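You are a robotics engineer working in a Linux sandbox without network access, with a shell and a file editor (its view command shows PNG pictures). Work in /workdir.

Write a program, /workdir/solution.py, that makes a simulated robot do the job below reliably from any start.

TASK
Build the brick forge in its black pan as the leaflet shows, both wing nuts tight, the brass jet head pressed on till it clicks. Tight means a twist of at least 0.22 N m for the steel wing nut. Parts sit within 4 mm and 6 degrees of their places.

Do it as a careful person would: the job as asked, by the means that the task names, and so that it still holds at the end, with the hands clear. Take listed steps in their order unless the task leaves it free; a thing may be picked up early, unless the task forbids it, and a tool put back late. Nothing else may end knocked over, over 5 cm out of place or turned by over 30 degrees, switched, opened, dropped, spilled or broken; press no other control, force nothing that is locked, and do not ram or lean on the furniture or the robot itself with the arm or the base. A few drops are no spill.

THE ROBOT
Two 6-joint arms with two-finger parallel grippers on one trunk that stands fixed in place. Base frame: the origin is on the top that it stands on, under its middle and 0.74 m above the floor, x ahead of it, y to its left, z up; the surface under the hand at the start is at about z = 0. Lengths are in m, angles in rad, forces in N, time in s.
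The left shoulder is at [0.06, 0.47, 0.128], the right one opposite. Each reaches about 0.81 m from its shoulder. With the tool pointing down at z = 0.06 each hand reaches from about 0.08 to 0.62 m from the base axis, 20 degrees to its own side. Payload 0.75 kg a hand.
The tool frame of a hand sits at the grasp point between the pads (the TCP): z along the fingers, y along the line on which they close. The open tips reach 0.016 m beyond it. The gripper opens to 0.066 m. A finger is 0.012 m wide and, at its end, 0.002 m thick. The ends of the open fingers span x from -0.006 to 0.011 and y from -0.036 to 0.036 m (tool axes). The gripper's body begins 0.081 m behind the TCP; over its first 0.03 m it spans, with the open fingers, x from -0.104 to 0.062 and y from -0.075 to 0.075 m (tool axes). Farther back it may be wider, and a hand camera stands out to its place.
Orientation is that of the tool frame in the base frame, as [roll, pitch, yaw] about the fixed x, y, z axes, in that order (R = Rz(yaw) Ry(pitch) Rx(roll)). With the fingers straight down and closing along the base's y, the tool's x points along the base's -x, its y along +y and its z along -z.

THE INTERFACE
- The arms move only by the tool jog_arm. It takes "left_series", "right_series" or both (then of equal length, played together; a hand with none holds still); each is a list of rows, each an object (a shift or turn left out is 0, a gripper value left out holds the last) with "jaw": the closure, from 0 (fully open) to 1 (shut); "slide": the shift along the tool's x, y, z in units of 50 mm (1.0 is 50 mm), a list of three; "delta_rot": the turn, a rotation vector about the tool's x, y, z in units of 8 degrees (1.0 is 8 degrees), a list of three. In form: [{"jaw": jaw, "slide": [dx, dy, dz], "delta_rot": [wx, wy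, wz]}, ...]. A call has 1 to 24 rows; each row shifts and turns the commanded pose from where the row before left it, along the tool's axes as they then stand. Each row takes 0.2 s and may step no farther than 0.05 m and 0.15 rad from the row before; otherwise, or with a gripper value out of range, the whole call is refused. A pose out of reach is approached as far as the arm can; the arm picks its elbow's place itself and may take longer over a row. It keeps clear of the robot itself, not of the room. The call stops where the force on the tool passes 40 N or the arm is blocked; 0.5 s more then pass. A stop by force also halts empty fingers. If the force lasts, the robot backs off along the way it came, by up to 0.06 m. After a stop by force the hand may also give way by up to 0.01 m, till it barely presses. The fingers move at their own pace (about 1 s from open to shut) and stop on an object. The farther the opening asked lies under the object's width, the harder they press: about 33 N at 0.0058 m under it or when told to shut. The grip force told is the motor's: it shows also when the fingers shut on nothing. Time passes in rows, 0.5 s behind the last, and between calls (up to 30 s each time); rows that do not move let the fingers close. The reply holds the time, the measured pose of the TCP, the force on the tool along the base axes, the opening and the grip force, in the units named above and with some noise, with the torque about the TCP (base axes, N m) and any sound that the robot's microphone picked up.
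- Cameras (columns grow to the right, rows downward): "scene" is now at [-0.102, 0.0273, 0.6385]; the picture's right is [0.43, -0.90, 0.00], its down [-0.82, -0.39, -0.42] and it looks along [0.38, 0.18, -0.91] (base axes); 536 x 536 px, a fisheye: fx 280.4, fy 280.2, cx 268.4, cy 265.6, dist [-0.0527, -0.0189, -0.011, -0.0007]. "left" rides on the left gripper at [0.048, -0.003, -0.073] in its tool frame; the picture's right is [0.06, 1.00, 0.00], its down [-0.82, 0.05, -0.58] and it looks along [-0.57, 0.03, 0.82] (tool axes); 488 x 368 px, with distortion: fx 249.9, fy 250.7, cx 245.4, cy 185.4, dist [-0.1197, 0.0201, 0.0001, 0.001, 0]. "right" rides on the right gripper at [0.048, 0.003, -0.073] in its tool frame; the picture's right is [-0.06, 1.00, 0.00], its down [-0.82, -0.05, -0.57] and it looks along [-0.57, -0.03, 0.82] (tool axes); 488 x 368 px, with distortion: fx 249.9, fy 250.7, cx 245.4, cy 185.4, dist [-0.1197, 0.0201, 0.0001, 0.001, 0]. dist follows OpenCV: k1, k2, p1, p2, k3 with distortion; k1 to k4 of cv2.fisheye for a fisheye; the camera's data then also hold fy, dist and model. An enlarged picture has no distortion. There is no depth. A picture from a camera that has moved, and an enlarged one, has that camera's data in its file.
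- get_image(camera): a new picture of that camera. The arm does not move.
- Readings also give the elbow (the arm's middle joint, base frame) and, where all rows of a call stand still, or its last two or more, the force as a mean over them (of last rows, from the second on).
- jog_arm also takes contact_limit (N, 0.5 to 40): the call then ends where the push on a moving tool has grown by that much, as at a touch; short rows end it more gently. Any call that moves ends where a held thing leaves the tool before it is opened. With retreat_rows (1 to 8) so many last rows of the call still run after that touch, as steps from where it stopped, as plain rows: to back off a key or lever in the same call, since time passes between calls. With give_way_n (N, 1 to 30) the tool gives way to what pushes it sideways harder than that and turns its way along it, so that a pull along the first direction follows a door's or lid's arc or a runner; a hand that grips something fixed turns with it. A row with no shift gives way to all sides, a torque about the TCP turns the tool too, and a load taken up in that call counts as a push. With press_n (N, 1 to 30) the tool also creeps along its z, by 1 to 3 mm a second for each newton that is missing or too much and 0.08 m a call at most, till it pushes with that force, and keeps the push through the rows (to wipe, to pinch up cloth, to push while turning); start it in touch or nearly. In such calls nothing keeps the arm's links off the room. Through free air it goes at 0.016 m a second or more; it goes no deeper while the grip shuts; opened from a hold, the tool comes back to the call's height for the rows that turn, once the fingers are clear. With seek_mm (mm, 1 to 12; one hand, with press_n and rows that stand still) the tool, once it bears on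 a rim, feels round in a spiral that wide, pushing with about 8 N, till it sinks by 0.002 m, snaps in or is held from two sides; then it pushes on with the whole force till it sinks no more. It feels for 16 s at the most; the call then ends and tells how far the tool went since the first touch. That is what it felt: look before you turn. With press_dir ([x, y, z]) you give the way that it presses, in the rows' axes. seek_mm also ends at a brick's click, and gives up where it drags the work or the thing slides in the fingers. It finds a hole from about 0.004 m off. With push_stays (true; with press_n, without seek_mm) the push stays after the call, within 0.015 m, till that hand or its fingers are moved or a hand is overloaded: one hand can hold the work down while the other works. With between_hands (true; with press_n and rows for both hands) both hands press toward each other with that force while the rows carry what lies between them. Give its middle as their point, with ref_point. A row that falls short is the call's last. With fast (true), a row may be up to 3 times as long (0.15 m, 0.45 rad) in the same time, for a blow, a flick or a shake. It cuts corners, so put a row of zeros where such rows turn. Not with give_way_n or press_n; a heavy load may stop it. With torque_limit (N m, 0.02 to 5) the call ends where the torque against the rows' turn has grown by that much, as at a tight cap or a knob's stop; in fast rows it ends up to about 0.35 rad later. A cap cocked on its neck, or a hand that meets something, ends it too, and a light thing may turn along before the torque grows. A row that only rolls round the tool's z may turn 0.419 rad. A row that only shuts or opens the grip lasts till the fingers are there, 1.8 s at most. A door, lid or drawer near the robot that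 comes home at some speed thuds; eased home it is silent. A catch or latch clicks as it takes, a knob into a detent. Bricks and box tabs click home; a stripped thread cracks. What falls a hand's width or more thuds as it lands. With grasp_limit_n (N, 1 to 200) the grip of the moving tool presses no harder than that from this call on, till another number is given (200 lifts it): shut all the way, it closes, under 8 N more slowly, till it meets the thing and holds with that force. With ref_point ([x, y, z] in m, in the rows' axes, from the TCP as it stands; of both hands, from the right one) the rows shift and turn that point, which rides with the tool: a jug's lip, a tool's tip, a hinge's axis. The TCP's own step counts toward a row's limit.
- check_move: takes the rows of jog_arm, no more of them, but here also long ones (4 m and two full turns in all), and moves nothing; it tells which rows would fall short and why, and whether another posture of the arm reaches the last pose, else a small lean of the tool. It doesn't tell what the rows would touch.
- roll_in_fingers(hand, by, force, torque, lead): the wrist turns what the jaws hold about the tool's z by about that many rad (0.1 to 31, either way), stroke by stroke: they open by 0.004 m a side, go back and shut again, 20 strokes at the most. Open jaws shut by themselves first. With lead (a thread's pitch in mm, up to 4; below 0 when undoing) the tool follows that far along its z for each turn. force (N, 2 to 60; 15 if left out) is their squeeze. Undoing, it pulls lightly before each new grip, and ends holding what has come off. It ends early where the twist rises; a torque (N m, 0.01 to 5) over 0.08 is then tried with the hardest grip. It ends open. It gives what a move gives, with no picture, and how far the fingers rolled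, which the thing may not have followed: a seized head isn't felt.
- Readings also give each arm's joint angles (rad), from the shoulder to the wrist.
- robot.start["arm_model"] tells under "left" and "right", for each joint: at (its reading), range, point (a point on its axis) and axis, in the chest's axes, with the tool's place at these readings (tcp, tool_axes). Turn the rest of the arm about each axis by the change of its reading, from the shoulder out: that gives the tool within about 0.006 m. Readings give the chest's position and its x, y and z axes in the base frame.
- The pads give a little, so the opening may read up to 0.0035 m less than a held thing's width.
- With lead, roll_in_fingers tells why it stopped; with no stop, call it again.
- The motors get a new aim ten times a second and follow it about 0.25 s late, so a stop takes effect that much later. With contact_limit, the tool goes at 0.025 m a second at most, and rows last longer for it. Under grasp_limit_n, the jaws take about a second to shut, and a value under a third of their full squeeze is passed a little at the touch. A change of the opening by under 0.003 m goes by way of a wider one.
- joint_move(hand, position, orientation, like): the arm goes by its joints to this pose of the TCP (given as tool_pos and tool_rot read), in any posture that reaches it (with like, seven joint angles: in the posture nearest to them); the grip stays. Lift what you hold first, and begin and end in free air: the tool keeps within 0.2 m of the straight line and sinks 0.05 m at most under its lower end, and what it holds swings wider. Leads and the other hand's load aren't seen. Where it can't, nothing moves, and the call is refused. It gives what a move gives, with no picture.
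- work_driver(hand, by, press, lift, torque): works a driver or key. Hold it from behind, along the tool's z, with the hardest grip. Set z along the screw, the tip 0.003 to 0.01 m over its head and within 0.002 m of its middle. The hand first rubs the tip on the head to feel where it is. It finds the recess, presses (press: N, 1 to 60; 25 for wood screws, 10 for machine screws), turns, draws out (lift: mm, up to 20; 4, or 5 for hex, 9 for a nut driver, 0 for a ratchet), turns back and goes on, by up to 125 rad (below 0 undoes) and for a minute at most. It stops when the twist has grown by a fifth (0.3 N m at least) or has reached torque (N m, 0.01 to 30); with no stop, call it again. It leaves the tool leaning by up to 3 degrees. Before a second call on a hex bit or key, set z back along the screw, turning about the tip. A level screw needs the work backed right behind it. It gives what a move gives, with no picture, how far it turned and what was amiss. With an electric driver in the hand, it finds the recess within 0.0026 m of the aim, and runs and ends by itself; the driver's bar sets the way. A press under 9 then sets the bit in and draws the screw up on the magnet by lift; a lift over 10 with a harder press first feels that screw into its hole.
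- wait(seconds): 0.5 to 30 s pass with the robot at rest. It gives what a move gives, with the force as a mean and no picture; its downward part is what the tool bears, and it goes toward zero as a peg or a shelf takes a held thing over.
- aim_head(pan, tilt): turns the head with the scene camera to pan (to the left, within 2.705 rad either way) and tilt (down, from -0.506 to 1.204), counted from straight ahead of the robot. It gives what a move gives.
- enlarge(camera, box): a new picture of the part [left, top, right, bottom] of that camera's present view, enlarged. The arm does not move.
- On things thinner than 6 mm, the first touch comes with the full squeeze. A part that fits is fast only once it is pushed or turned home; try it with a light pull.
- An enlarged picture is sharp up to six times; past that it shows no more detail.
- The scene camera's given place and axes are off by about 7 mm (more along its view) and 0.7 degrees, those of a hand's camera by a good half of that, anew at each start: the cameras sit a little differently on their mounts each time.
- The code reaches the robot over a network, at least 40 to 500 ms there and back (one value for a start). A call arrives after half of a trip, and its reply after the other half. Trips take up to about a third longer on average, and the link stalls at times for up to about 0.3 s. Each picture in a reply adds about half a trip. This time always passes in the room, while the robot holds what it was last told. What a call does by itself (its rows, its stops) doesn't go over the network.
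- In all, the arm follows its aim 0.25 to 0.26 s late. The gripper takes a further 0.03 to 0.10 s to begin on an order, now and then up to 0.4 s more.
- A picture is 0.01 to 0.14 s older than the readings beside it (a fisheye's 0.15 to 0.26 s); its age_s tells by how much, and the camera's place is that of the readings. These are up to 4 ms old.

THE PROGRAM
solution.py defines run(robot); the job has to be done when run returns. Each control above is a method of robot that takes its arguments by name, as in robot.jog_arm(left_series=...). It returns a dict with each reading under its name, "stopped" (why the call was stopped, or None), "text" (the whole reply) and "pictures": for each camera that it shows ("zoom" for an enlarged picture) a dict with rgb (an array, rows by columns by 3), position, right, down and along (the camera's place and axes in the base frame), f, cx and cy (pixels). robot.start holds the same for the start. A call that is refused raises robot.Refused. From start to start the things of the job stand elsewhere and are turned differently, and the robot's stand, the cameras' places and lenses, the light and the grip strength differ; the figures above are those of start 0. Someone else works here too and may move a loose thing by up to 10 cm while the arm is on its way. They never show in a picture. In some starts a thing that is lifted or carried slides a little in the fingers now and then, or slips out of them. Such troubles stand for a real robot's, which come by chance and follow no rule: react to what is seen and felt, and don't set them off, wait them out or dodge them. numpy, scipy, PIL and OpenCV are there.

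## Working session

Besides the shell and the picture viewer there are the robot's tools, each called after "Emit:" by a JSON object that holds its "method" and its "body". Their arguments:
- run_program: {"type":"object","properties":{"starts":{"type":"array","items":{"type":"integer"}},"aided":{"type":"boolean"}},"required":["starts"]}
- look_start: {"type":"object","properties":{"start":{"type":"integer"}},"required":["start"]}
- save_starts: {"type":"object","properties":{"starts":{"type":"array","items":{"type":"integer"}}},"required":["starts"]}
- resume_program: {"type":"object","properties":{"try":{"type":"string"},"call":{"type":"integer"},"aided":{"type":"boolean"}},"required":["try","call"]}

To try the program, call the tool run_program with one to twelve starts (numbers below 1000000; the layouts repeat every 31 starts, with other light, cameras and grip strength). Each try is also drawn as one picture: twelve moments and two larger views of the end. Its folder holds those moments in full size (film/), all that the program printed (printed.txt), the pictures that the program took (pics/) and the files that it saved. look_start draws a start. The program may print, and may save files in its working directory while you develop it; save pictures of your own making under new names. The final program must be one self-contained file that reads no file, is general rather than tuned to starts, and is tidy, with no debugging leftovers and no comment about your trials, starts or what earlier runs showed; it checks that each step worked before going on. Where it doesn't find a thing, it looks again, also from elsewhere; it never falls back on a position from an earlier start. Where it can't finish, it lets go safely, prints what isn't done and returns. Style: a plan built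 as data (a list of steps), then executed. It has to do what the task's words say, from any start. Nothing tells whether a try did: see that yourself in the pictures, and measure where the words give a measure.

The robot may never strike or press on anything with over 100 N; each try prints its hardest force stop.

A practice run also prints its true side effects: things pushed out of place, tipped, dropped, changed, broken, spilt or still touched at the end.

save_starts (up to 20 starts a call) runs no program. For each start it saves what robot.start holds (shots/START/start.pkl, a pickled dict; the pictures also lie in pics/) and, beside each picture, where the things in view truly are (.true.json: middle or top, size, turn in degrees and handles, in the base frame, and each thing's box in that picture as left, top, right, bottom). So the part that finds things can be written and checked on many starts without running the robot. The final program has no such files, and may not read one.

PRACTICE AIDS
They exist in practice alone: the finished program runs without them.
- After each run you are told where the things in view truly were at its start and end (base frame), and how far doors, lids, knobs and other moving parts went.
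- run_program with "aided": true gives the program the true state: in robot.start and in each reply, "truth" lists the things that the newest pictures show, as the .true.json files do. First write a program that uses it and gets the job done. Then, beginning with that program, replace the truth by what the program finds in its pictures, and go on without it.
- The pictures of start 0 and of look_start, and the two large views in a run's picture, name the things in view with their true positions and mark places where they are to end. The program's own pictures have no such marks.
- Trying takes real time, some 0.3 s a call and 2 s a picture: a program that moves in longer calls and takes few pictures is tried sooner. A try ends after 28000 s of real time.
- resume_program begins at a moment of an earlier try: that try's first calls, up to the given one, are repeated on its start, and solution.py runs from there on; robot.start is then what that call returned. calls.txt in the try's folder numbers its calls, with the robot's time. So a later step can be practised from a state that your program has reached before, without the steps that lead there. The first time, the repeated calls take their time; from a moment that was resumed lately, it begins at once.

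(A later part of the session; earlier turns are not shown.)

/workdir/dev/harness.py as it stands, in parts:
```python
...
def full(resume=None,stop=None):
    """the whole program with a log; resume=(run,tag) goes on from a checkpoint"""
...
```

```bash
cd /workdir; cat dev/harness.py dev/run_first5.py dev/drops.py dev/lg.py
```

```text
"""wraps the robot for logging; saves overlays and job states"""
import sys; sys.path.insert(0,'/workdir/dev')
from dv import *
import builtins, traceback
class Log:
    f=None; n=0; t=0; recs=[]
def log(*a):
    if Log.f is None: Log.f=open('log.txt','w')
    builtins.print('[%d %.0f]'%(Log.n,Log.t),*a,file=Log.f,flush=True)
sol.print=log
class Wrap:
    def __init__(s,robot): s._r=robot; s.start=robot.start; s.Refused=robot.Refused; s.truth=robot.start.get('truth')
    def __getattr__(s,name):
        f=getattr(s._r,name)
        def g(**k):
            r=f(**k); Log.n+=1; Log.t=r.get('time_s',Log.t)
            if r.get('truth'): s.truth=r['truth']
            if r.get('stopped'): log('STOPPED',r['stopped'])
            Log.recs.append((Log.n,name,k,{a:b for a,b in r.items() if a!='pictures'}))
            for ln in r['text'].split('\n'):
                if any(w in ln.lower() for w in ('sound','heard','click','thud','crack','short')): log('TEXT',ln[:200])
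            return r
        return g
MM=np.r_[[1e3]*3,[1/DEG]*3]
def patch(save=True):
    study=Job.study
    def study2(s,view,names,*a,**k):
        w=s.world
        if save: snapshot(s,view,names)
        fits=study(s,view,names,*a,**k)
        log('look',view.camera,*['| %s %.2f/%d %s'%(n,f.share,f.count,(f.motion*MM).round(1).tolist() if f.share>.3 and np.abs(f.motion*MM).max()>1 else '') for n,f in fits.items()],vs_truth(s,names[-1]) if names[-1]!='pan' else '')
        if save: cv2.imwrite('v%04d.jpg'%Log.n,overlay(w,view,names,hands=False)[...,::-1])
        return fits
    Job.study=study2
    follow=Arm.follow; Log.moves=[]
    def follow2(s,qs,free=True,**k):
        q0=s.q.copy(); r=follow(s,qs,free,**k)
        Log.moves.append(dict(n=Log.n,side=s.side,q0=q0,aim=np.array(qs)[-1],q=s.q.copy(),cmd=s.command.copy(),way=s.way.copy(),load=s.load,free=free,stop=r,bias=s.bias.copy(),rows=len(qs)))
        e=untwist(inv(pose(p=forward(s.side,s.q)[-1][:3,3]))@forward(s.side,qs[-1])[-1]@inv(pose(forward(s.side,s.q)[-1][:3,:3])))*MM
        log('  mv',s.side,len(qs),'err',e.round(1).tolist(),'F',s.force.tolist(),'' if free else 'contact'); return r
    Arm.follow=follow2
def snapshot(job,view,names):
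    r=job.robot; attach(job,None); rgb=view.rgb; lens=job.lens; job.lens={k:v for k,v in lens.items() if k!='rgb'}
    view.rgb=cv2.imencode('.jpg',rgb,[cv2.IMWRITE_JPEG_QUALITY,98,cv2.IMWRITE_JPEG_SAMPLING_FACTOR,cv2.IMWRITE_JPEG_SAMPLING_FACTOR_444])[1]
    pickle.dump((job,view,names),open('s%04d.pkl'%Log.n,'wb')); view.rgb=rgb; attach(job,r)
def snap(run,n):
    job,view,names=pickle.load(open(min(glob.glob('/workdir/runs/%s*'%run),key=len)+'/s%04d.pkl'%n,'rb')); view.rgb=cv2.imdecode(view.rgb,1); view.T=job.world.at(view.camera); return job,view,names
def checkpoint(job,tag):
    r=job.robot; attach(job,None)
    pickle.dump((job,Log.n),open('state_%s.pkl'%tag,'wb')); attach(job,r); log('CHECKPOINT',tag)
def attach(job,r):
    job.robot=job.world.robot=r
    for a in job.arms.values(): a.robot=r; a.reply={k:v for k,v in a.reply.items() if k!='pictures'}
def restore(path,r):
    job,Log.n=pickle.load(open(path,'rb')); attach(job,r); return job
def guarded(f):
    def run(robot):
        t=time.process_time(); t0=time.strftime('%H:%M:%S')
        try: f(Wrap(robot))
        except Exception: log(traceback.format_exc()); builtins.print(traceback.format_exc()[-600:])
        pickle.dump((Log.recs,getattr(Log,'moves',None)),open('recs.pkl','wb')); builtins.print('cpu %.0f sim %.0f calls %d wall %s-%s'%(time.process_time()-t,Log.t,Log.n,t0,time.strftime('%H:%M:%S')))
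    return run
def aided_start(robot):
    job=Job(robot); w=job.world
    put_truth(w,robot.start['truth'])
    return job

def full(resume=None,stop=None):
    """the whole program with a log; resume=(run,tag) goes on from a checkpoint"""
    patch(); carry=sol.carry_out
    def carry2(job,step):
        if stop is not None and len(job.done)>=stop: raise SystemError('stop')
        log('STEP',step.title)
        try: carry(job,step)
        except Trouble as e:
            if 'tighten' not in step.title: raise
            sol.print('FAILED',e); job.done.append(None); job.recover()
        checkpoint(job,len(job.done))
        t=job.done[-1]
        if t: o=job.offset(t); log('OFFSET',t.name,(o[0]*1e3).round(1).tolist(),(o[1]/DEG).round(1).tolist(),job.turned)
    sol.carry_out=carry2
    pick=Job.pick
    def pick2(s,t):
        log('PICK',t.name,t.side,'cost %.1f lean %.0f open %.3f'%(t.cost,np.arcsin(t.tool[2,0])/DEG,t.opening),'at',s.world.at(t.name)[:3,3].round(3).tolist(),'%.0f'%(heading(s.world.at(t.name))/DEG)); return pick(s,t)
    Job.pick=pick2
    drag=Job.drag
    def drag2(s,t):
        log('PICK DRAG',t.name,t.side,'cost %.1f'%t.cost,'at',s.world.at(t.name)[:3,3].round(3).tolist()); return drag(s,t)
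    Job.drag=drag2
    def pr(*a): log('PRINT',*a); builtins.print('[%d]'%Log.n,*a)
    sol.print=pr
    def go(robot):
        if not resume: return sol.run(robot)
        job=restore(min(glob.glob('/workdir/runs/%s*'%resume[0]),key=len)+'/state_%s.pkl'%resume[1],robot)
        for a in job.arms.values(): a.read(robot.start)
        job.frames={s:(0,0,488,368) for s in job.arms}
        for step in sol.PLAN[len(job.done):]: sol.carry_out(job,step)
        for side in job.arms: job.park(side)
    return guarded(go)
def vs_truth(job,name):
    tr=getattr(job.robot,'truth',None)
    c=[t for t in tr or [] if t['name'] in KIND and KIND[t['name']][0]==PARTS[name]]
    if not c or name not in job.world.poses: return ''
    pts=apply(job.world.at(name),np.vstack([s.edges[0] for s in SHAPES[PARTS[name]]])); loc=np.vstack([s.edges[0] for s in SHAPES[PARTS[name]]])
    mid=apply(job.world.at(name),(loc.max(0)+loc.min(0))/2); t=min(c,key=lambda t:np.linalg.norm(mid-t['centre']))
    return ' TRUE d%s tilt %s/%.0f'%(((mid-t['centre'])*1e3).round().astype(int).tolist(),t['tilt'],tilt(job.world.at(name))/DEG)
_recs={}
def rundir(run): return min(glob.glob('/workdir/runs/%s*'%run),key=len)
def recs(run):
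    if run not in _recs: _recs[run]=pickle.load(open(rundir(run)+'/recs.pkl','rb'))[0]
    return _recs[run]
def pic(run,n):
    """the View of the enlarge call n"""
    es=[r for r in recs(run) if r[1]=='enlarge']; k=[r[0] for r in es].index(n)
    f=sorted(glob.glob(rundir(run)+'/pics/*_zoom.png'),key=lambda f:int(os.path.basename(f).split('_')[0]))[k]
    p=json.load(open(f[:-3]+'json')); p['rgb']=cv2.imread(f)[...,::-1].copy(); return View(es[k][2]['camera'],p)
import sys; sys.path.insert(0,'/workdir/dev')
from harness import *
patch()
@guarded
def run(robot):
    job=aided_start(robot); w=job.world
    w.put('pan',planar(.3865,0,0),spread(np.array([8,8,.1]),np.array([.05,.05,2])))
    w.put('holder',planar(.235,-.36,0),ON_TABLE)
    robot.aim_head(pan=0,tilt=1.1)
    for s in job.arms: job.park(s)
    for b in ([183,120,353,290],[70,120,240,290],[296,120,466,290]):
        job.study(w.picture('scene',b),list(PARTS)[:11])
    for s in ('right','left'):
        job.calibrate(s)
        if s=='right': job.park(s)
    checkpoint(job,'cal')
    for name,place,lead,touch in (('tile',planar(-.0165,0,0,FLOOR_Z),shift(z=.028),.008),('back wall',planar(.0755,0,np.pi/2,FLOOR_Z),shift(z=.04),.016),
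        ('first wall',planar(-.0165,-.0475,0,FLOOR_Z),shift(-.012,0,.04),.016),('second wall',planar(-.0165,.0475,0,FLOOR_Z),shift(-.012,0,.04),.016),
        ('roof',planar(0,0,0,ROOF_Z),shift(z=.035),.016)):
        job.set_in(name,place,lead,touch); checkpoint(job,name.replace(' ','_'))
"""practice only: lets parts fall on their way, to develop the recovery on"""
from harness import *
class D: rows=None; side=None; rng=None; had=set(); job=None; name=None
def dropping(chance,stop=None):
    run=full(stop=stop)
    pick=Job.pick; follow=Arm.follow; carry=sol.carry_out
    def pick3(s,t):
        if D.rng is None: D.rng=np.random.default_rng(int(abs(s.robot.start['right_tool_pos'][0]*7919+s.robot.start['left_tool_pos'][1]*104729)*1e3)+chance.get('seed',0))
        D.rows=None; r=pick(s,t); key=len(s.done)
        if t.touch and key not in D.had:
            D.had.add(key)
            if D.rng.random()<chance.get(PARTS[t.name],0): D.rows,D.side,D.job,D.name=int(D.rng.integers(0,55)),t.side,s,t.name
        return r
    def follow3(a,qs,free=True,**k):
        if D.rows is None or a.side!=D.side or D.name not in D.job.world.holder or not free: return follow(a,qs,free,**k)
        if D.rows>=len(qs): D.rows-=len(qs); return follow(a,qs,free,**k)
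        n,D.rows=D.rows,None; w=D.job.world
        rows=a.rows_to(qs[:n+3]+a.lag(qs[:n+3],0)+a.bias)
        for r in rows[n:]: r['jaw']=float(max(1-(D.job.widths[D.name]+.005)/OPEN,0))
        a.jog(rows); at=w.at(D.name)[:3,3].round(3).tolist(); a.jog([dict(jaw=1.)]); a.rest(1.5)
        a.command,a.way,a.bias,a.synced=a.q+a.lag(a.q,0),np.zeros(6),np.zeros(6),False
        tr=[(t['centre'],t['tilt']) for t in D.job.robot.get_image(camera='scene').get('truth',[]) if t['name'] in KIND and KIND[t['name']][0]==PARTS[D.name]]
        sol.print('DROP',D.name,'from',at,'to',tr)
        return 'dropped'
    def carry3(job,step):
        try: carry(job,step)
        except Trouble as e:
            if step.kind in (None,'tile','back','wall','roof'): raise
            sol.print('FAILED',e); job.done.append(None)
            try: job.recover()
            except Trouble: pass
    def carry4(job,step):
        if step.kind=='jet' and 'tube' not in job.placed or step.kind=='nut' and step.lead is None and not any(t and np.allclose(t.place[:2,3],step.place[:2,3]) for t in job.done):
            job.done.append(None)
        else: carry3(job,step)
    Job.pick=pick3; Arm.follow=follow3; sol.carry_out=carry4
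    return run
"""print calls of a run: lg.py RUN from to"""
import sys,glob,pickle,re,numpy as np
d=min(glob.glob('/workdir/runs/%s*'%sys.argv[1]),key=len); a,b=int(sys.argv[2]),int(sys.argv[3])
recs,moves=pickle.load(open(d+'/recs.pkl','rb')); L={}
for ln in open(d+'/log.txt'):
    m=re.match(r'\[(\d+) \d+\](.*)',ln)
    if m: L.setdefault(int(m[1]),[]).append(m[2])
for n,name,k,r in recs:
    if not a<=n<=b: continue
    ls=L.get(n,[])
    if name=='jog_arm' and not any('  mv' in l for l in ls):
        side='left' if 'left_series' in k else 'right'; rows=k[side+'_series']
        what='jaw %.2f'%rows[-1]['jaw'] if 'jaw' in rows[-1] else 'roll %.2f'%(sum(x['delta_rot'][2] for x in rows)*8*np.pi/180)
        print(n,side[0],what,'q6',r[side+'_joint angles'][-1],'z',r[side+'_tool_pos'][2],'open',r[side+'_opening'],'F',r[side+'_contact_force'],'T',r[side+'_torque'],r.get('heard') or '')
    for l in ls: print(n,l[:190])
```

```bash
cd /workdir; cat src/p4*.py src/p5*.py
```

```text
# ---------------------------------------------------------------- what is believed about the world

PARTS = {'pan': 'pan', 'leaflet': 'leaflet', 'roof': 'roof', 'first wall': 'wall', 'second wall': 'wall', 'back wall': 'back',
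         'tile': 'tile', 'door': 'door', 'jet head': 'jet', 'tube': 'tube', 'first nut': 'nut', 'second nut': 'nut'}
DRIFT = spread(1.0, 0.15)       # of a hand, beyond what its joint offsets and flex explain
FIT_FLOOR = spread(0.2, 0.12)   # error that all edges of one fit have in common


def view_pose(picture):
    return View(None, picture).told


class World:
    """Kalman filter with six numbers for each part, camera and kind of arm error."""

    def __init__(self, robot):
        self.robot = robot
        self.arms = {side: Arm(robot, side) for side in SHOULDERS}
        self.mounts = {side: inv(forward(side, arm.q)[-1]) @ view_pose(robot.start['pictures'][side])
                       for side, arm in self.arms.items()}
        priors = {'scene': spread(np.array([7, 7, 12]), 0.7), **{name: spread(1, 1) for name in PARTS}}
        for side in self.arms:
            priors.update({(side, 'offset'): np.eye(6) * (1.3 * DEG) ** 2, (side, 'flex'): np.eye(6) * (0.12 * DEG) ** 2,
                           (side, 'base'): spread(0.6, 0.01), (side, 'drift'): DRIFT, side: spread(3.5, 0.4)})
        self.slot = {key: slice(6 * i, 6 * i + 6) for i, key in enumerate(priors)}
        self.x, self.P = np.zeros(6 * len(priors)), np.zeros((6 * len(priors),) * 2)
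        for key, prior in priors.items():
            self.P[self.slot[key], self.slot[key]] = prior
        self.poses, self.holder = {}, {}    # a held part's pose is kept in its tool's frame
        self.settled = {side: forward(side, arm.q)[-1] for side, arm in self.arms.items()}
        self.head = None

    def value(self, *key):
        return self.x[self.slot[key if len(key) > 1 else key[0]]]

    def own(self, key, block):
        J = np.zeros((6, len(self.x)))
        J[:, self.slot[key]] = block
        return J

    def age(self, side):
        """Lets the hand's drift fade and its doubt grow with the way that the hand has gone."""
        now, k = forward(side, self.arms[side].q)[-1], self.slot[side, 'drift']
        step = untwist(inv(self.settled[side]) @ now)
        keep = np.exp(-np.linalg.norm(step[:3]) / 0.4 - np.linalg.norm(step[3:]) / 4)
        self.x[k] *= keep
        self.P[k] *= keep
        self.P[:, k] *= keep
        self.P[k, k] += (1 - keep ** 2) * DRIFT
        self.settled[side] = now

    def links(self, side):
        arm = self.arms[side]
        torque = gravity(side, arm.q, arm.load)
        return forward(side, arm.q + self.value(side, 'offset') + self.value(side, 'flex') * torque), torque

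    def tool_frame(self, side):
        """The tool's true pose, and how the filter's numbers move it."""
        self.age(side)
        (*joints, T), torque = self.links(side)
        drift = self.value(side, 'drift') + self.value(side, 'base')
        T = pose(rot(drift[3:]) @ T[:3, :3], T[:3, 3] + drift[:3])
        S = screws(joints, 0 * Z)
        return T, (self.own((side, 'offset'), S) + self.own((side, 'flex'), S * torque)
                   + sum(self.own((side, kind), adjoint(pose(p=T[:3, 3]))) for kind in ('drift', 'base')))

    def frame(self, key):
        """Pose and Jacobian of a part or a camera."""
        if key == 'scene':
            side, local = None, self.head @ twist(self.value(key))
        elif key in self.arms:
            side, local = key, self.mounts[key] @ twist(self.value(key))
        elif key in self.poses:
            side, local = self.holder.get(key), self.poses[key]
        else:
            raise Trouble(f'the {key} is not in sight')
        parent, J = self.tool_frame(side) if side else (np.eye(4), 0)
        return parent @ local, J + self.own(key, adjoint(parent @ local))

    def at(self, name):
        return self.frame(name)[0]

    def tool(self, side):
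        return self.tool_frame(side)[0]

    def joints(self, side, T):
        """The joint readings at which the tool truly stands at T."""
        drift = self.value(side, 'drift') + self.value(side, 'base')
        q = backward(side, pose(rot(-drift[3:]) @ T[..., :3, :3], T[..., :3, 3] - drift[:3]))
        return q - self.value(side, 'offset') - self.value(side, 'flex') * gravity(side, q, self.arms[side].load)

    def update(self, H, information, pull):
        PH = self.P @ H.T
        gain = PH @ np.linalg.inv(np.eye(len(H)) + information @ H @ PH)
        self.x += gain @ pull
        self.P -= gain @ information @ PH.T
        self.P = (self.P + self.P.T) / 2
        for name in self.poses:
            self.poses[name] = self.poses[name] @ twist(self.value(name))
            self.x[self.slot[name]] = 0

    def belief(self):
        return self.x.copy(), self.P.copy(), dict(self.poses)

    def believe(self, belief):
        self.x, self.P, self.poses = (field.copy() for field in belief)

    def loosen(self, key, covariance):
        self.P[self.slot[key], self.slot[key]] += covariance

    def put(self, name, T, covariance):
        """Starts afresh on where a part is."""
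        k = self.slot[name]
        self.poses[name], self.P[k], self.P[:, k] = T, 0, 0
        self.holder.pop(name, None)
        self.loosen(name, covariance)

    def forget(self, name):
        self.poses.pop(name, None)
        self.holder.pop(name, None)

    def hand_over(self, name, side):
        """The part rides with this hand from now on, or with none."""
        T = self.at(name)
        tool, J = self.tool_frame(side or self.holder.pop(name))
        F = np.eye(len(self.x))
        F[self.slot[name]] += (-1 if side else 1) * adjoint(inv(T)) @ J
        self.P = F @ self.P @ F.T
        self.poses[name] = inv(tool) @ T if side else T
        if side:
            self.holder[name] = side

    def seat(self, name, base, place, covariance):
        """Starts afresh on where a part is, from its place on the part base."""
        B, J = self.frame(base)
        F = np.eye(len(self.x))
        F[self.slot[name]] = adjoint(inv(B @ place)) @ J
        self.put(name, B @ place, covariance)
        self.P = F @ self.P @ F.T
        self.loosen(name, covariance)

    def hand_solids(self, side, camera=None):
        T, half = self.tool(side), self.arms[side].opening / 2
        return [(T @ shift(y=s * half), FINGERS[s]) for s in FINGERS] + [(T, PALM + (LENS if camera != side else []))]

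    def arm_solids(self, side, camera=None):
        links = self.links(side)[0]
        return self.hand_solids(side, camera) + [(links[1] @ turn(Y, 0.2), LINK), (links[2], LINK)]

    def part_solids(self, but=()):
        """All that stands on the table, but for the parts named."""
        fixtures = [(np.eye(4), TRUNK)] + ([(self.at('pan'), HOLDER)] if 'pan' in self.poses else [])
        return fixtures + [(self.at(name), SHAPES[PARTS[name]]) for name in self.poses if name not in but]

    def scene(self, camera, but=()):
        return ([(self.poses.get('pan', shift(x=0.38)), TABLE)] + self.part_solids(but)
                + [group for side in self.arms for group in self.arm_solids(side, camera)])

    def picture(self, camera, frame):
        view = View(camera, self.robot.enlarge(camera=camera, box=[int(round(v)) for v in frame])['pictures']['zoom'])
        if camera == 'scene':
            self.head = view.told
        view.T = self.at(camera)
        return view

    def measure(self, view, name, need=0.5):
        """Fits a part in a view and learns from it.  Returns the Fit, or None where the part is hidden."""
        (view.T, JC), (T, J) = self.frame(view.camera), self.frame(name)
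        H = adjoint(inv(T)) @ (J - JC)
        fit = view.fit(T, SHAPES[PARTS[name]], self.scene(view.camera, [name]), H @ self.P @ H.T + FIT_FLOOR)
        if fit and fit.share >= need:
            self.learn(H, fit)
        return fit

    def learn(self, H, fit):
        damping = np.linalg.inv(np.eye(6) + fit.information @ FIT_FLOOR)
        self.update(H, damping @ fit.information, damping @ fit.pull)


# ---------------------------------------------------------------- clearance and routes

DOWN = turn(Y, np.pi)
MARGINS = 0.032, 0.022, 0.015, 0.01     # a route keeps the widest of these that the arm's reach allows


def tool_pose(p, yaw=0.0, lean=0.0):
    """Fingers down and closing across the heading yaw; a lean above zero points them along that heading."""
    return pose(p=p) @ turn(Z, yaw) @ turn(Y, -lean) @ DOWN


def within_reach(side, Ts):
    q = backward(side, Ts)
    return ((q > LIMITS[0]) & (q < LIMITS[1])).all(-1)


def over_table(Ts, opening, slack=0.001):
    fingers, palm = (Ts[:, 2, :3] @ points.T + Ts[:, 2, 3:] for points in (finger_points(opening), PALM_SKIN))
    return (fingers.min(1) > -slack) & (palm.min(1) > 0.01)


def eased(side, Ts):
    """The tool poses, where need be leaned away from the shoulder by the least angle that brings them within reach."""
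    outward = unit((Ts[..., :3, 3] - SHOULDERS[side]) * (1, 1, 0))
    result, due = Ts, ~within_reach(side, Ts)
    for lean in np.arange(1, 9) * 1.5 * DEG if due.any() else ():
        leaned = pose(rot(lean * np.cross(outward, Z)) @ Ts[..., :3, :3], Ts[..., :3, 3])
        helps = due & within_reach(side, leaned)
        result, due = np.where(helps[..., None, None], leaned, result), due & ~helps
    return result


def line(A, B, step=0.02, swing=0.1):
    """Poses from A (left out) straight to B."""
    shift_by, turn_by = B[:3, 3] - A[:3, 3], rotvec(B[:3, :3] @ A[:3, :3].T)
    count = int(max(np.linalg.norm(shift_by) / step, np.linalg.norm(turn_by) / swing)) + 1
    u = np.arange(1, count + 1)[:, None] / count
    return pose(rot(u * turn_by) @ A[:3, :3], A[:3, 3] + u * shift_by)


def clearance(Ts, points, obstacles, horizon=0.03):
    """For each pose, the least gap between the points carried with it and the obstacles."""
    gaps, middle = np.full((len(Ts), len(points)), horizon), points.mean(0)
    reach = np.linalg.norm(points - middle, axis=1).max() + horizon
    for T, solids in obstacles:
        local = inv(T) @ Ts
        low = np.min([solid.middle - solid.half for solid in solids], 0)[:, None] - horizon
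        high = np.max([solid.middle + solid.half for solid in solids], 0)[:, None] + horizon
        centres = (local[:, :3, :3] @ middle + local[:, :3, 3]).T
        near = np.flatnonzero(np.linalg.norm(centres - centres.clip(low, high), axis=0) < reach)
        cloud = local[near, :3, :3] @ points.T + local[near, :3, 3:]
        i, j = np.nonzero(((cloud > low) & (cloud < high)).all(1))
        cloud = np.ascontiguousarray(cloud[i, :, j].T)
        for solid in solids if len(i) else ():
            k = np.flatnonzero((np.abs(cloud - solid.middle[:, None]) < solid.half[:, None] + horizon).all(0))
            gaps[near[i[k]], j[k]] = np.minimum(gaps[near[i[k]], j[k]], solid.gap(cloud[:, k]))
    return gaps.min(1)


class Terrain:
    """Height of what stands on the table, widened by a margin."""

    CELL, CORNER, CELLS = 0.003, np.array([-0.3, -0.81]), (400, 540)

    def __init__(self, obstacles, margin):
        heights = np.zeros(self.CELLS, np.float32)
        for T, solids in obstacles:
            for solid in solids:
                cells = self.cells(apply(T, solid.edges[:2].reshape(-1, 3)))
                i, j = np.mgrid[tuple(slice(a, b + 1) for a, b in zip(cells.min(0), cells.max(0)))].reshape(2, -1)
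                planes = solid.planes @ inv(T)
                upward = np.where(np.abs(planes[:, 2]) < 1e-6, 1e-6, planes[:, 2])
                levels = (0.002 - (np.c_[i, j] * self.CELL + self.CORNER) @ planes[:, :2].T - planes[:, 3]) / upward
                top, bottom = levels[:, upward > 0].min(1), levels[:, upward < 0].max(1)
                heights[i, j] = np.maximum(heights[i, j], np.where(top > bottom, top - 0.002, 0))
        width = 2 * round(margin / self.CELL) + 1
        self.heights = cv2.dilate(heights, cv2.getStructuringElement(cv2.MORPH_ELLIPSE, (width, width)))

    def cells(self, points):
        return np.rint((points[..., :2] - self.CORNER) / self.CELL).astype(int).clip(0, np.array(self.CELLS) - 1)

    def headroom(self, Ts, points):
        """For each pose, how far the points carried with it could sink before they touch."""
        cloud = apply(Ts, points)
        cells = self.cells(cloud)
        return (cloud[..., 2] - self.heights[cells[..., 0], cells[..., 1]]).min(-1)


def to_polar(side, T):
    """The wrist's bearing, distance and height from the shoulder; the tool's yaw from that bearing, its lean and roll."""
    x, y, z = T[:3, 3] - HAND * T[:3, 2] - SHOULDERS[side]
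    yaw, pitch, roll = Rotation.from_matrix((T @ DOWN)[:3, :3]).as_euler('ZYX')
    return np.array([np.arctan2(y, x), np.hypot(x, y), z, wrap(yaw - np.arctan2(y, x)), pitch, roll])


def from_polar(side, v):
    bearing, distance, z, yaw, pitch, roll = v.T
    wrist = SHOULDERS[side] + np.c_[distance * np.cos(bearing), distance * np.sin(bearing), z]
    return pose(Rotation.from_euler('ZYX', np.c_[yaw + bearing, pitch, roll]).as_matrix(), wrist) @ DOWN @ shift(z=HAND)


def routes(side, A, B, points, terrain, margin, cruise=0.0, detours=60):
    """Yields ever better routes that lead the points from A to B over the terrain: three legs of tool poses each.

    The legs go up, across and down.  The way across is the direct one or a detour, and height costs extra.
    It keeps the points at least at the height cruise where the arm can reach that high.
    With the least margin, the tool may also lean on the way to stay within reach.
    """
    a, b = to_polar(side, A), to_polar(side, B)
    scale, random, best = np.array([0.45, 1, 0, 0.12, 0.25, 0.25]), np.random.default_rng(0), np.inf
    for attempt in range(detours + 1):
        share = np.sort(random.uniform(0.1, 0.9, (attempt and 1 + attempt % 2, 1)), 0)
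        vias = a + share * (b - a)
        vias[:, :2] += random.normal(0, (0.15, 0.07), (len(vias), 2))
        vias[:, 3] += random.normal(0, 0.3, len(vias)) * (b[3] - a[3])
        corners = [a, *vias, b]
        v = np.vstack([a] + [np.linspace(p, q, int(np.linalg.norm((q - p) * scale) / 0.012) + 2)[1:]
                             for p, q in zip(corners, corners[1:])])
        if len(v) > best or v[:, 1].min() < 0.12:
            continue
        v[:, 2] = 0
        Ts = from_polar(side, v)
        ground = -apply(Ts, points)[..., 2].min(1)
        ceiling = np.sqrt(np.maximum(0.597 ** 2 - v[:, 1] ** 2, 0))
        need = np.maximum(margin - terrain.headroom(Ts, points), np.minimum(ground + cruise, ceiling))
        need[[0, -1]] = np.maximum(need[[0, -1]], (a[2], b[2]))
        steps = np.arange(len(v))
        v[:, 2] = (need - 0.012 * np.maximum(np.abs(steps[:, None] - steps) - 1, 0)).max(1)
        hull = np.minimum(np.maximum.accumulate(v[:, 2]), np.maximum.accumulate(v[::-1, 2])[::-1])
        v[:, 2] = np.maximum(need, np.minimum(hull, ceiling))
        Ts = from_polar(side, v)
        cost = len(v) + (0 if cruise else np.sum(v[:, 2] - ground) / 0.05)
        if margin == MARGINS[-1] and cost < best and not within_reach(side, Ts).all():
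            Ts = eased(side, Ts)
            cost += 100 if terrain.headroom(Ts, points).min() > margin / 2 else np.inf
        if cost < best and within_reach(side, Ts).all() and np.abs(np.diff(backward(side, Ts), axis=0)).max() < 1:
            best = cost
            yield [line(A, Ts[0]), Ts[1:], line(Ts[-1], B)]
```

```bash
cd /workdir; cat > solution.py <<'E'
import sys; sys.path.insert(0,'/workdir/dev')
from harness import *
sol.ATTEMPTS=1
run=full(stop=6)
E
```

```text
(no output)
```

Emit:
{"method": "run_program", "body": {"starts": [201,203,205,206], "aided": true}}

```text
start 201: the program ran to its end; ended at 373 s after 252 calls; force stops 0; side effects: none; picture: runs/044_start201/film.png
truly, at the start (base frame, m): orange hearth tile middle [0.138, 0.095, 0.013], turned 78.0 degrees; back wall brick middle [0.395, 0.298, 0.043], turned 10.0 degrees; long wall brick middle [0.222, 0.28, 0.043], turned -144.0 degrees; long wall brick middle [0.526, 0.289, 0.043], turned -14.0 degrees; orange door brick middle [0.17, -0.199, 0.028], turned 177.0 degrees; forge roof middle [0.38, -0.138, 0.031], turned 0.0 degrees; burner tube middle [0.392, -0.351, 0.058], turned 80.0 degrees; steel wing nut middle [0.525, 0.142, 0.013], turned -40.0 degrees; steel wing nut middle [0.36, 0.418, 0.013], turned -151.0 degrees; brass jet head middle [0.149, -0.263, 0.027], turned -30.0 degrees; leaflet middle [0.621, -0.215, 0.133], turned -89.0 degrees
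truly, at the end (base frame, m): orange hearth tile middle [0.37, 0.0, 0.041], turned -90.0 degrees; back wall brick middle [0.461, 0.0, 0.071], turned -90.0 degrees; long wall brick middle [0.37, 0.048, 0.071], turned -90.0 degrees; long wall brick middle [0.37, -0.048, 0.071], turned 90.0 degrees; orange door brick middle [0.17, -0.199, 0.028], turned 177.0 degrees; forge roof middle [0.387, 0.0, 0.144], turned -90.0 degrees; burner tube middle [0.392, -0.351, 0.058], turned 80.0 degrees; steel wing nut middle [0.525, 0.142, 0.013], turned -40.0 degrees; steel wing nut middle [0.36, 0.418, 0.013], turned -151.0 degrees; brass jet head middle [0.149, -0.263, 0.027], turned -30.0 degrees; leaflet middle [0.621, -0.215, 0.133], turned -89.0 degrees
Traceback (most recent call last):
  File "/workdir/dev/harness.py", line 59, in run
    try: f(Wrap(robot))
         ~^^^^^^^^^^^^^
  File "/workdir/dev/harness.py", line 93, in go
    if not resume: return sol.run(robot)
                          ~~~~~~~^^^^^^^
  File "/workdir/dev/sol.py", line 2146, in run
    carry_out(job, step)
    ~~~~~~~~~^^^^^^^^^^^
  File "/workdir/dev/harness.py", line 72, in carry2
    if stop is not None and len(job.done)>=stop: raise SystemError('stop')
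                                                 ^^^^^^^^^^^^^^^^^^^^^^^^^
SystemError: stop

cpu 38 sim 372 calls 252 wall 13:24:50-13:33:04

start 203: the program ran to its end; ended at 255 s after 180 calls; force stops 0; side effects: none; picture: runs/044_start203/film.png
truly, at the start (base frame, m): orange hearth tile middle [0.554, 0.235, 0.013], turned 163.0 degrees; back wall brick middle [0.567, 0.053, 0.043], turned 167.0 degrees; long wall brick middle [0.086, 0.176, 0.043], turned -58.0 degrees; long wall brick middle [0.276, 0.281, 0.043], turned -123.0 degrees; orange door brick middle [0.123, -0.317, 0.028], turned 105.0 degrees; forge roof middle [0.391, -0.239, 0.031], turned 172.0 degrees; burner tube middle [0.303, -0.406, 0.058], turned -44.0 degrees; steel wing nut middle [0.206, 0.139, 0.013], turned -124.0 degrees; steel wing nut middle [0.216, 0.406, 0.013], turned -115.0 degrees; brass jet head middle [0.177, -0.099, 0.027], turned -152.0 degrees; leaflet middle [0.629, -0.224, 0.133], turned -89.0 degrees
truly, at the end (base frame, m): orange hearth tile middle [0.37, 0.05, 0.041], turned -90.0 degrees; back wall brick middle [0.462, 0.051, 0.071], turned 90.0 degrees; long wall brick middle [0.095, 0.168, 0.043], turned -63.0 degrees; long wall brick middle [0.37, 0.004, 0.071], turned -90.0 degrees; orange door brick middle [0.123, -0.317, 0.028], turned 105.0 degrees; forge roof middle [0.391, -0.239, 0.031], turned 172.0 degrees; burner tube middle [0.303, -0.406, 0.058], turned -44.0 degrees; steel wing nut middle [0.206, 0.139, 0.013], turned -124.0 degrees; steel wing nut middle [0.216, 0.406, 0.013], turned -115.0 degrees; brass jet head middle [0.177, -0.099, 0.027], turned -152.0 degrees
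[165] stand the left wall: the left arm was stopped in row 8 (left hand): the held thing left the tool; the commanded pose is now the measured one
[165] Stopped: could not stand the left wall.  Not done: stand the left wall, lay the roof on, start the left wing nut, run the left wing nut down, start the right wing nut, run the right wing nut down, tighten the right wing nut, tighten the left wing nut, tighten the right wing nut again, put the burner tube in, press the jet head on, stand the door in its slot
cpu 32 sim 252 calls 180 wall 13:24:50-13:30:21

start 205: the program ran to its end; ended at 233 s after 206 calls; force stops 0; side effects: none; picture: runs/044_start205/film.png
truly, at the start (base frame, m): orange hearth tile middle [0.365, 0.152, 0.013], turned 79.0 degrees; back wall brick middle [0.32, 0.431, 0.043], turned -7.0 degrees; long wall brick middle [0.27, 0.303, 0.043], turned -102.0 degrees; long wall brick middle [0.527, 0.231, 0.043], turned 45.0 degrees; orange door brick middle [0.192, -0.064, 0.028], turned -145.0 degrees; forge roof middle [0.4, -0.285, 0.031], turned -90.0 degrees; burner tube middle [0.318, -0.43, 0.058], turned 178.0 degrees; steel wing nut middle [0.161, 0.084, 0.013], turned 112.0 degrees; steel wing nut middle [0.037, 0.186, 0.013], turned -135.0 degrees; brass jet head middle [0.202, -0.219, 0.027], turned 84.0 degrees; leaflet middle [0.619, -0.234, 0.133], turned -93.0 degrees
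truly, at the end (base frame, m): orange hearth tile middle [0.352, 0.211, 0.013], turned -90.0 degrees; back wall brick middle [0.32, 0.431, 0.043], turned -7.0 degrees; long wall brick middle [0.27, 0.303, 0.043], turned -102.0 degrees; long wall brick middle [0.527, 0.231, 0.043], turned 45.0 degrees; orange door brick middle [0.192, -0.064, 0.028], turned -145.0 degrees; forge roof middle [0.4, -0.285, 0.031], turned -90.0 degrees; burner tube middle [0.318, -0.43, 0.058], turned 178.0 degrees; steel wing nut middle [0.161, 0.084, 0.013], turned 112.0 degrees; steel wing nut middle [0.037, 0.186, 0.013], turned -135.0 degrees; brass jet head middle [0.202, -0.219, 0.027], turned 84.0 degrees
[178] lay the hearth tile: the tile does not go down into its place
[178] Stopped: could not lay the hearth tile.  Not done: lay the hearth tile, stand the back wall, stand the right wall, stand the left wall, lay the roof on, start the left wing nut, run the left wing nut down, start the right wing nut, run the right wing nut down, tighten the right wing nut, tighten the left wing nut, tighten the right wing nut again, put the burner tube in, press the jet head on, stand the door in its slot
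cpu 39 sim 233 calls 206 wall 13:24:50-13:30:35

start 206: the program ran to its end; ended at 240 s after 203 calls; force stops 0; side effects: none; picture: runs/044_start206/film.png
truly, at the start (base frame, m): orange hearth tile middle [0.422, 0.326, 0.013], turned 173.0 degrees; back wall brick middle [0.606, 0.062, 0.043], turned -124.0 degrees; long wall brick middle [0.561, 0.243, 0.043], turned 156.0 degrees; long wall brick middle [0.262, 0.225, 0.043], turned 158.0 degrees; orange door brick middle [0.14, -0.344, 0.028], turned 4.0 degrees; forge roof middle [0.391, -0.285, 0.031], turned 93.0 degrees; burner tube middle [0.202, -0.18, 0.058], turned -74.0 degrees; steel wing nut middle [0.307, 0.389, 0.013], turned 178.0 degrees; steel wing nut middle [0.213, 0.007, 0.013], turned -86.0 degrees; brass jet head middle [0.34, -0.127, 0.027], turned -15.0 degrees; leaflet middle [0.611, -0.253, 0.133], turned -88.0 degrees
truly, at the end (base frame, m): orange hearth tile middle [0.412, 0.23, 0.013], turned 135.0 degrees; back wall brick middle [0.606, 0.062, 0.043], turned -124.0 degrees; long wall brick middle [0.561, 0.243, 0.043], turned 156.0 degrees; long wall brick middle [0.262, 0.225, 0.043], turned 158.0 degrees; orange door brick middle [0.14, -0.344, 0.028], turned 4.0 degrees; forge roof middle [0.391, -0.285, 0.031], turned 93.0 degrees; burner tube middle [0.202, -0.18, 0.058], turned -74.0 degrees; steel wing nut middle [0.307, 0.389, 0.013], turned 178.0 degrees; steel wing nut middle [0.213, 0.007, 0.013], turned -86.0 degrees; brass jet head middle [0.34, -0.127, 0.027], turned -15.0 degrees
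[177] lay the hearth tile: the tile does not go down into its place
[177] Stopped: could not lay the hearth tile.  Not done: lay the hearth tile, stand the back wall, stand the right wall, stand the left wall, lay the roof on, start the left wing nut, run the left wing nut down, start the right wing nut, run the right wing nut down, tighten the right wing nut, tighten the left wing nut, tighten the right wing nut again, put the burner tube in, press the jet head on, stand the door in its slot
cpu 44 sim 239 calls 203 wall 13:24:50-13:30:50
```

```bash
cd /workdir; python dev/lg.py 044_start205 20 100 | cut -c1-170; echo; python dev/lg.py 044_start206 20 100 | grep look | cut -c1-170
```

```text
20  look right | pan 0.86/139 [2.8, 1.9, -1.0, -0.8, -0.1, -0.0] 
21 r roll 1.91 q6 -0.298 z 0.2147 open 0.0657 F [-0.3, -0.4, -2.7] T [0.01, -0.16, 0.01] 
22    mv right 15 err [-0.1, 1.5, 1.1, 0.0, -0.3, -0.0] F [0.0, 0.4, -3.1] 
23    mv right 1 err [-0.5, 0.4, -0.2, -0.1, -0.1, 0.1] F [0.9, -0.7, -2.1] 
24 l roll 1.90 q6 -1.087 z 0.2 open 0.0662 F [-4.4, 2.0, -2.3] T [-0.12, -0.04, 0.03] 
25    mv left 15 err [0.1, 0.7, 1.7, -0.0, -0.2, -0.0] F [-3.9, 5.4, -2.4] 
26  look left | pan 0.75/143 [3.8, 1.5, -1.2, 1.4, -1.5, -2.9] 
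27    mv left 6 err [-0.2, 0.9, -0.1, -0.1, 0.0, 0.0] F [4.4, -4.8, 2.3] 
28  look left | pan 0.80/141 [1.4, 1.1, -4.7, 0.6, 1.0, -0.2] 
29    mv left 6 err [0.6, -1.2, -0.4, 0.0, 0.1, 0.3] F [-3.1, 5.7, -3.2] 
30    mv left 1 err [-0.2, 0.4, -0.5, -0.1, -0.4, -0.1] F [-4.0, 5.1, -3.3] 
31  look left | pan 0.91/128 [3.6, -2.5, -1.9, 0.5, 0.3, -0.3] 
31  STEP make room around the pan
31  CHECKPOINT 1
31  STEP lay the hearth tile
32    mv left 19 err [-1.6, 3.2, 1.0, -0.1, -0.1, -0.2] F [-0.4, -0.4, -2.8] 
34  PICK tile left cost 2.0 lean -20 open 0.066 at [0.357, 0.155, -0.0] 169
35 l jaw 0.00 q6 -0.03 z 0.3149 open 0.0662 F [1.3, 0.4, 1.6] T [0.02, 0.11, 0.02] 
36    mv left 15 err [-0.2, 1.0, 1.7, 0.0, -0.2, 0.2] F [-3.5, 4.0, -0.9] 
37    mv left 5 err [-1.2, 0.2, -2.4, 0.1, 0.3, -0.3] F [0.6, -0.3, 1.4] 
39  look left | pan 0.54/106 [3.6, 0.1, 0.5, -0.1, 0.3, 0.2] 
39  look scene | pan 0.82/156  
39  look left | tile 0.71/130 [1.4, -0.3, 0.2, -0.0, 0.1, -0.1]  TRUE d[-9, 4, -1] tilt 0/0
39  look scene | tile 0.86/85 [-1.2, 0.7, -0.4, -0.0, 0.0, 0.1]  TRUE d[-8, 3, -1] tilt 0/0
41    mv left 3 err [0.5, 0.1, -0.6, -0.1, -0.1, 0.2] F [0.4, -0.3, 1.8] 
42  look left | tile 0.76/123   TRUE d[-8, 3, -1] tilt 0/0
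43    mv left 4 err [-0.2, -0.3, 0.6, 0.1, -0.2, -0.0] F [-2.1, 1.6, 1.3] 
44  look left | tile 0.65/138   TRUE d[-8, 3, -1] tilt 0/0
45 l jaw 1.00 q6 0.937 z 0.0227 open 0.0519 F [1.4, -1.1, 0.5] T [0.17, -0.2, 0.16] 
47    mv left 4 err [1.3, -0.7, 4.0, -0.5, -0.5, 0.0] F [0.4, -0.3, -8.1] 
49  look left | pan 0.64/85  
49  look scene | pan 0.85/140  
49  look left | tile 0.74/138   TRUE d[-8, 3, -1] tilt 1/1
49  look scene | tile 0.58/86   TRUE d[-8, 3, -1] tilt 1/0
49  look scene | tile 0.56/84 [0.9, -0.4, 1.6, 0.4, 0.1, -0.0]  TRUE d[-9, 2, 0] tilt 1/1
49  look left | tile 0.76/138 [-1.2, -0.4, -1.8, -0.1, 0.1, 0.2]  TRUE d[-8, 3, -1] tilt 1/1
50    mv left 9 err [-0.4, -0.1, 3.7, -0.4, -0.2, -0.0] F [0.2, -2.2, -6.9] 
51    mv left 15 err [1.1, 2.3, 2.3, -0.2, -0.3, 0.2] F [-3.5, 8.2, -6.3] 
52    mv left 5 err [-0.3, -2.0, 1.8, -0.1, 0.0, -0.3] F [0.7, -0.3, -2.6] 
54  look left | pan 0.80/129 [1.5, -1.7, -1.7, 0.1, -0.0, -0.1] 
54  look scene | pan 0.73/236  
54  look left | tile 0.94/108 [-3.4, 0.3, -0.5, 0.2, -0.5, -0.2]  TRUE d[-5, 3, 1] tilt 0/1
54  look scene | tile 0.86/129 [1.5, 0.4, -0.0, -0.1, 0.4, 0.0]  TRUE d[-7, 2, 1] tilt 0/0
55    mv left 2 err [1.5, -0.7, 1.4, -0.3, -0.3, 0.0] F [-3.1, 5.4, -3.8] 
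56    mv left 3 err [0.7, 0.9, 0.4, -0.0, -0.1, 0.3] F [-1.4, 1.9, -2.2] 
57    mv left 1 err [-0.6, -0.6, 0.9, 0.1, -0.1, -0.1] F [1.0, -0.9, -1.9] 
59  look left | pan 0.77/100  
59  look scene | pan 0.75/232  
59  look left | tile 0.91/139   TRUE d[-6, 3, 0] tilt 1/0
59  look scene | tile 0.85/128   TRUE d[-6, 2, 0] tilt 1/0
60    mv left 2 err [-1.0, 0.5, -2.1, 0.0, 0.1, -0.2] F [-0.1, 0.1, -1.6] 
61    mv left 1 err [-0.3, 1.4, -0.8, 0.2, 0.1, 0.1] F [0.6, -0.1, -1.4] 
62    mv left 1 err [0.1, -1.3, 2.4, -0.4, 0.1, 0.1] F [1.0, -1.4, -3.2] 
63    mv left 1 err [-0.2, -0.7, 2.1, -0.2, -0.2, -0.0] F [3.3, -7.9, -5.3] 
64    mv left 1 err [0.7, 0.5, 0.2, 0.0, -0.1, -0.0] F [2.5, -5.6, -5.7] 
65    mv left 1 err [0.5, 0.5, -0.1, 0.0, -0.1, -0.1] F [3.2, -7.4, -6.4] 
66    mv left 1 err [0.3, 0.1, -2.0, 0.2, -0.0, -0.0] F [4.8, -8.9, -4.8] 
67    mv left 1 err [-0.7, 1.1, -2.3, 0.3, 0.1, -0.0] F [4.2, -7.4, -4.7] 
68    mv left 6 err [-0.4, 0.5, -5.5, -0.1, 0.8, 0.5] F [-1.8, 0.8, 11.0] contact
69    mv left 3 err [-0.2, 0.6, -8.6, -0.0, 0.9, 0.7] F [-4.0, 3.6, 9.4] contact
71  look left | pan 0.77/64  
71  look scene | pan 0.74/235  
71  look left | tile 0.88/108 [-1.1, -0.0, -0.2, 0.0, 0.1, 0.2]  TRUE d[-6, 3, 0] tilt 1/1
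71  look scene | tile 0.88/98 [1.3, -0.1, -0.1, -0.1, 0.2, -0.1]  TRUE d[-7, 3, 0] tilt 1/1
72    mv left 1 err [0.3, -0.1, -0.1, 0.0, 0.3, 0.2] F [-3.8, 6.1, -4.1] 
73    mv left 2 err [0.1, 0.3, -5.5, 0.1, 0.3, 0.3] F [-4.4, 4.9, 6.8] contact
74    mv left 3 err [0.1, 0.3, -8.5, 0.1, 0.3, 0.4] F [-4.3, 4.7, 12.1] contact
76  look left | pan 0.77/66  
76  look scene | pan 0.73/236  
76  look left | tile 0.87/109   TRUE d[-6, 3, 0] tilt 0/0
76  look scene | tile 0.82/98   TRUE d[-7, 3, 0] tilt 0/0
77    mv left 2 err [-0.5, -0.6, 3.5, -0.2, -0.2, -0.1] F [0.9, -1.4, -7.0] 
78    mv left 2 err [-0.6, 1.1, -2.9, 0.3, 0.2, 0.2] F [3.2, -7.8, -5.4] 
79    mv left 2 err [-0.6, -0.6, 0.2, -0.2, 0.1, 0.2] F [5.2, -9.8, -4.4] 
80    mv left 1 err [0.1, 0.6, -0.1, 0.2, 0.2, 0.0] F [1.5, -1.8, -7.1] 
82  look left | pan 0.78/104  
82  look scene | pan 0.76/236  
82  look left | tile 0.91/140   TRUE d[-7, 3, 0] tilt 0/0
82  look scene | tile 0.89/126   TRUE d[-6, 3, 0] tilt 0/0
83    mv left 3 err [-0.4, -0.5, 0.5, 0.0, -0.1, -0.1] F [-0.2, -0.6, -2.0] 
84    mv left 1 err [-1.1, 0.1, 0.9, -0.1, -0.1, -0.2] F [-3.5, 8.2, -5.1] 
85    mv left 1 err [-0.4, 1.2, 0.8, -0.1, 0.1, 0.0] F [2.9, -9.3, -6.1] 
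86    mv left 1 err [0.3, -0.8, 0.6, 0.0, -0.1, -0.0] F [4.5, -9.6, -5.2] 
87    mv left 1 err [-0.1, -0.3, -0.2, -0.0, 0.1, 0.1] F [1.9, -1.5, -6.6] 
88    mv left 5 err [0.8, 1.2, -5.5, 0.4, 0.7, -0.1] F [-0.2, -2.7, 8.7] contact
89    mv left 3 err [0.7, 1.3, -8.5, 0.3, 0.8, -0.1] F [0.4, -0.4, 9.9] contact
91  look left | pan 0.79/63  
91  look scene | pan 0.76/232  
91  look left | tile 0.90/108   TRUE d[-6, 3, 0] tilt 0/1
91  look scene | tile 0.88/94   TRUE d[-7, 3, 0] tilt 0/1
92    mv left 1 err [1.0, 1.4, -0.1, 0.3, 0.3, -0.1] F [-1.5, 1.8, -5.2] 
93    mv left 1 err [1.0, 1.4, -0.1, 0.4, 0.2, -0.1] F [0.0, -0.8, -4.5] 
94    mv left 1 err [1.0, 1.5, -0.4, 0.2, -0.0, -0.1] F [-1.2, 0.7, -7.3] 
95    mv left 1 err [0.9, 1.4, -0.3, 0.3, 0.1, -0.0] F [-0.2, 1.5, -6.3] 
96    mv left 1 err [1.1, 1.5, -0.8, 0.2, -0.1, -0.1] F [-0.2, 0.4, -8.0] 
97    mv left 1 err [1.1, 1.5, -0.8, 0.3, -0.1, -0.1] F [2.2, -5.7, -1.9] 
98    mv left 1 err [1.1, 1.5, -0.7, 0.2, -0.1, -0.1] F [5.5, -10.9, 1.0] 
99    mv left 1 err [1.1, 1.4, -0.5, 0.3, -0.1, -0.0] F [5.6, -11.4, 0.4] 
100    mv left 3 err [1.0, 1.5, -5.8, 0.3, 0.1, -0.1] F [1.5, -8.7, 8.8] contact

20  look right | pan 0.85/136 [-2.2, -1.8, -1.3, -0.5, -0.7, 0.2] 
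23  look right | pan 0.83/129 [2.3, -4.6, -3.3, -0.8, -0.8, -0.2] 
29  look left | pan 0.76/115 [5.3, -15.6, -6.3, 0.3, -0.7, -2.6] 
32  look left | pan 0.79/139 [1.4, 2.1, -6.9, 1.2, 0.4, 0.2] 
34  look left | pan 0.89/138 [2.3, -1.7, 0.4, 0.5, -0.3, -0.1] 
40  look left | pan 0.66/106 [-1.2, -1.6, 3.4, -0.2, 0.1, 0.0] 
40  look scene 
40  look left | tile 0.59/172   TRUE d[-6, 13, -1] tilt 0/0
40  look scene | tile 0.85/135   TRUE d[-7, 13, -1] tilt 0/0
40  look scene | tile 0.85/135   TRUE d[-7, 13, -1] tilt 0/0
40  look left | tile 0.63/172 [0.1, -1.2, 0.7, 0.0, -0.1, 0.1]  TRUE d[-7, 13, -1] tilt 0/0
43  look left | tile 0.65/163   TRUE d[-7, 13, -1] tilt 0/0
49  look left | tile 0.74/155   TRUE d[-7, 13, -1] tilt 0/0
54  look left | pan 0.59/55 [-0.6, 0.3, -1.1, 0.0, 0.1, 0.0] 
54  look scene 
54  look left | tile 0.72/156 [-0.9, 1.3, -0.1, -0.1, -0.1, 0.1]  TRUE d[-6, 12, -1] tilt 0/0
54  look scene | tile 0.56/149 [1.5, 0.1, -0.4, -0.1, 0.2, -0.2]  TRUE d[-6, 13, -1] tilt 0/0
54  look scene | tile 0.58/148 [1.9, -0.3, -2.4, -0.4, -0.1, -0.3]  TRUE d[-4, 15, -3] tilt 0/0
54  look left | tile 0.73/155 [-2.0, 1.5, 2.4, 0.2, 0.1, 0.2]  TRUE d[-6, 13, -1] tilt 0/0
60  look left | pan 0.57/102 [0.0, -3.7, 1.6, -0.1, -0.1, -0.1] 
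60  look scene | pan 0.79/309  
60  look left | tile 0.90/157 [-1.3, 0.6, -1.1, 0.4, 0.3, 0.0]  TRUE d[-2, 10, 1] tilt 0/0
60  look scene | tile 0.88/163   TRUE d[-2, 11, 1] tilt 0/0
67  look left | pan 0.69/64  
67  look scene | pan 0.77/315  
67  look left | tile 0.90/158   TRUE d[-2, 11, 1] tilt 1/1
67  look scene | tile 0.88/162   TRUE d[-2, 11, 1] tilt 1/0
75  look left | pan 0.73/58  
75  look scene | pan 0.76/312  
75  look left | tile 0.89/157   TRUE d[-2, 10, -1] tilt 1/1
75  look scene | tile 0.89/159   TRUE d[-3, 10, -1] tilt 1/1
88  look left | pan 0.77/57  
88  look scene | pan 0.77/312  
88  look left | tile 0.88/158   TRUE d[-2, 10, -1] tilt 1/1
88  look scene | tile 0.90/159   TRUE d[-2, 10, -1] tilt 1/1
93  look left | pan 0.73/66  
93  look scene | pan 0.78/304  
93  look left | tile 0.89/157   TRUE d[-3, 11, 0] tilt 0/0
93  look scene | tile 0.87/162   TRUE d[-3, 11, 0] tilt 0/0
100  look left | pan 0.75/55  
100  look scene | pan 0.80/295  
100  look left | tile 0.88/158   TRUE d[-2, 11, 0] tilt 1/1
100  look scene | tile 0.89/157   TRUE d[-2, 11, 0] tilt 1/1
```

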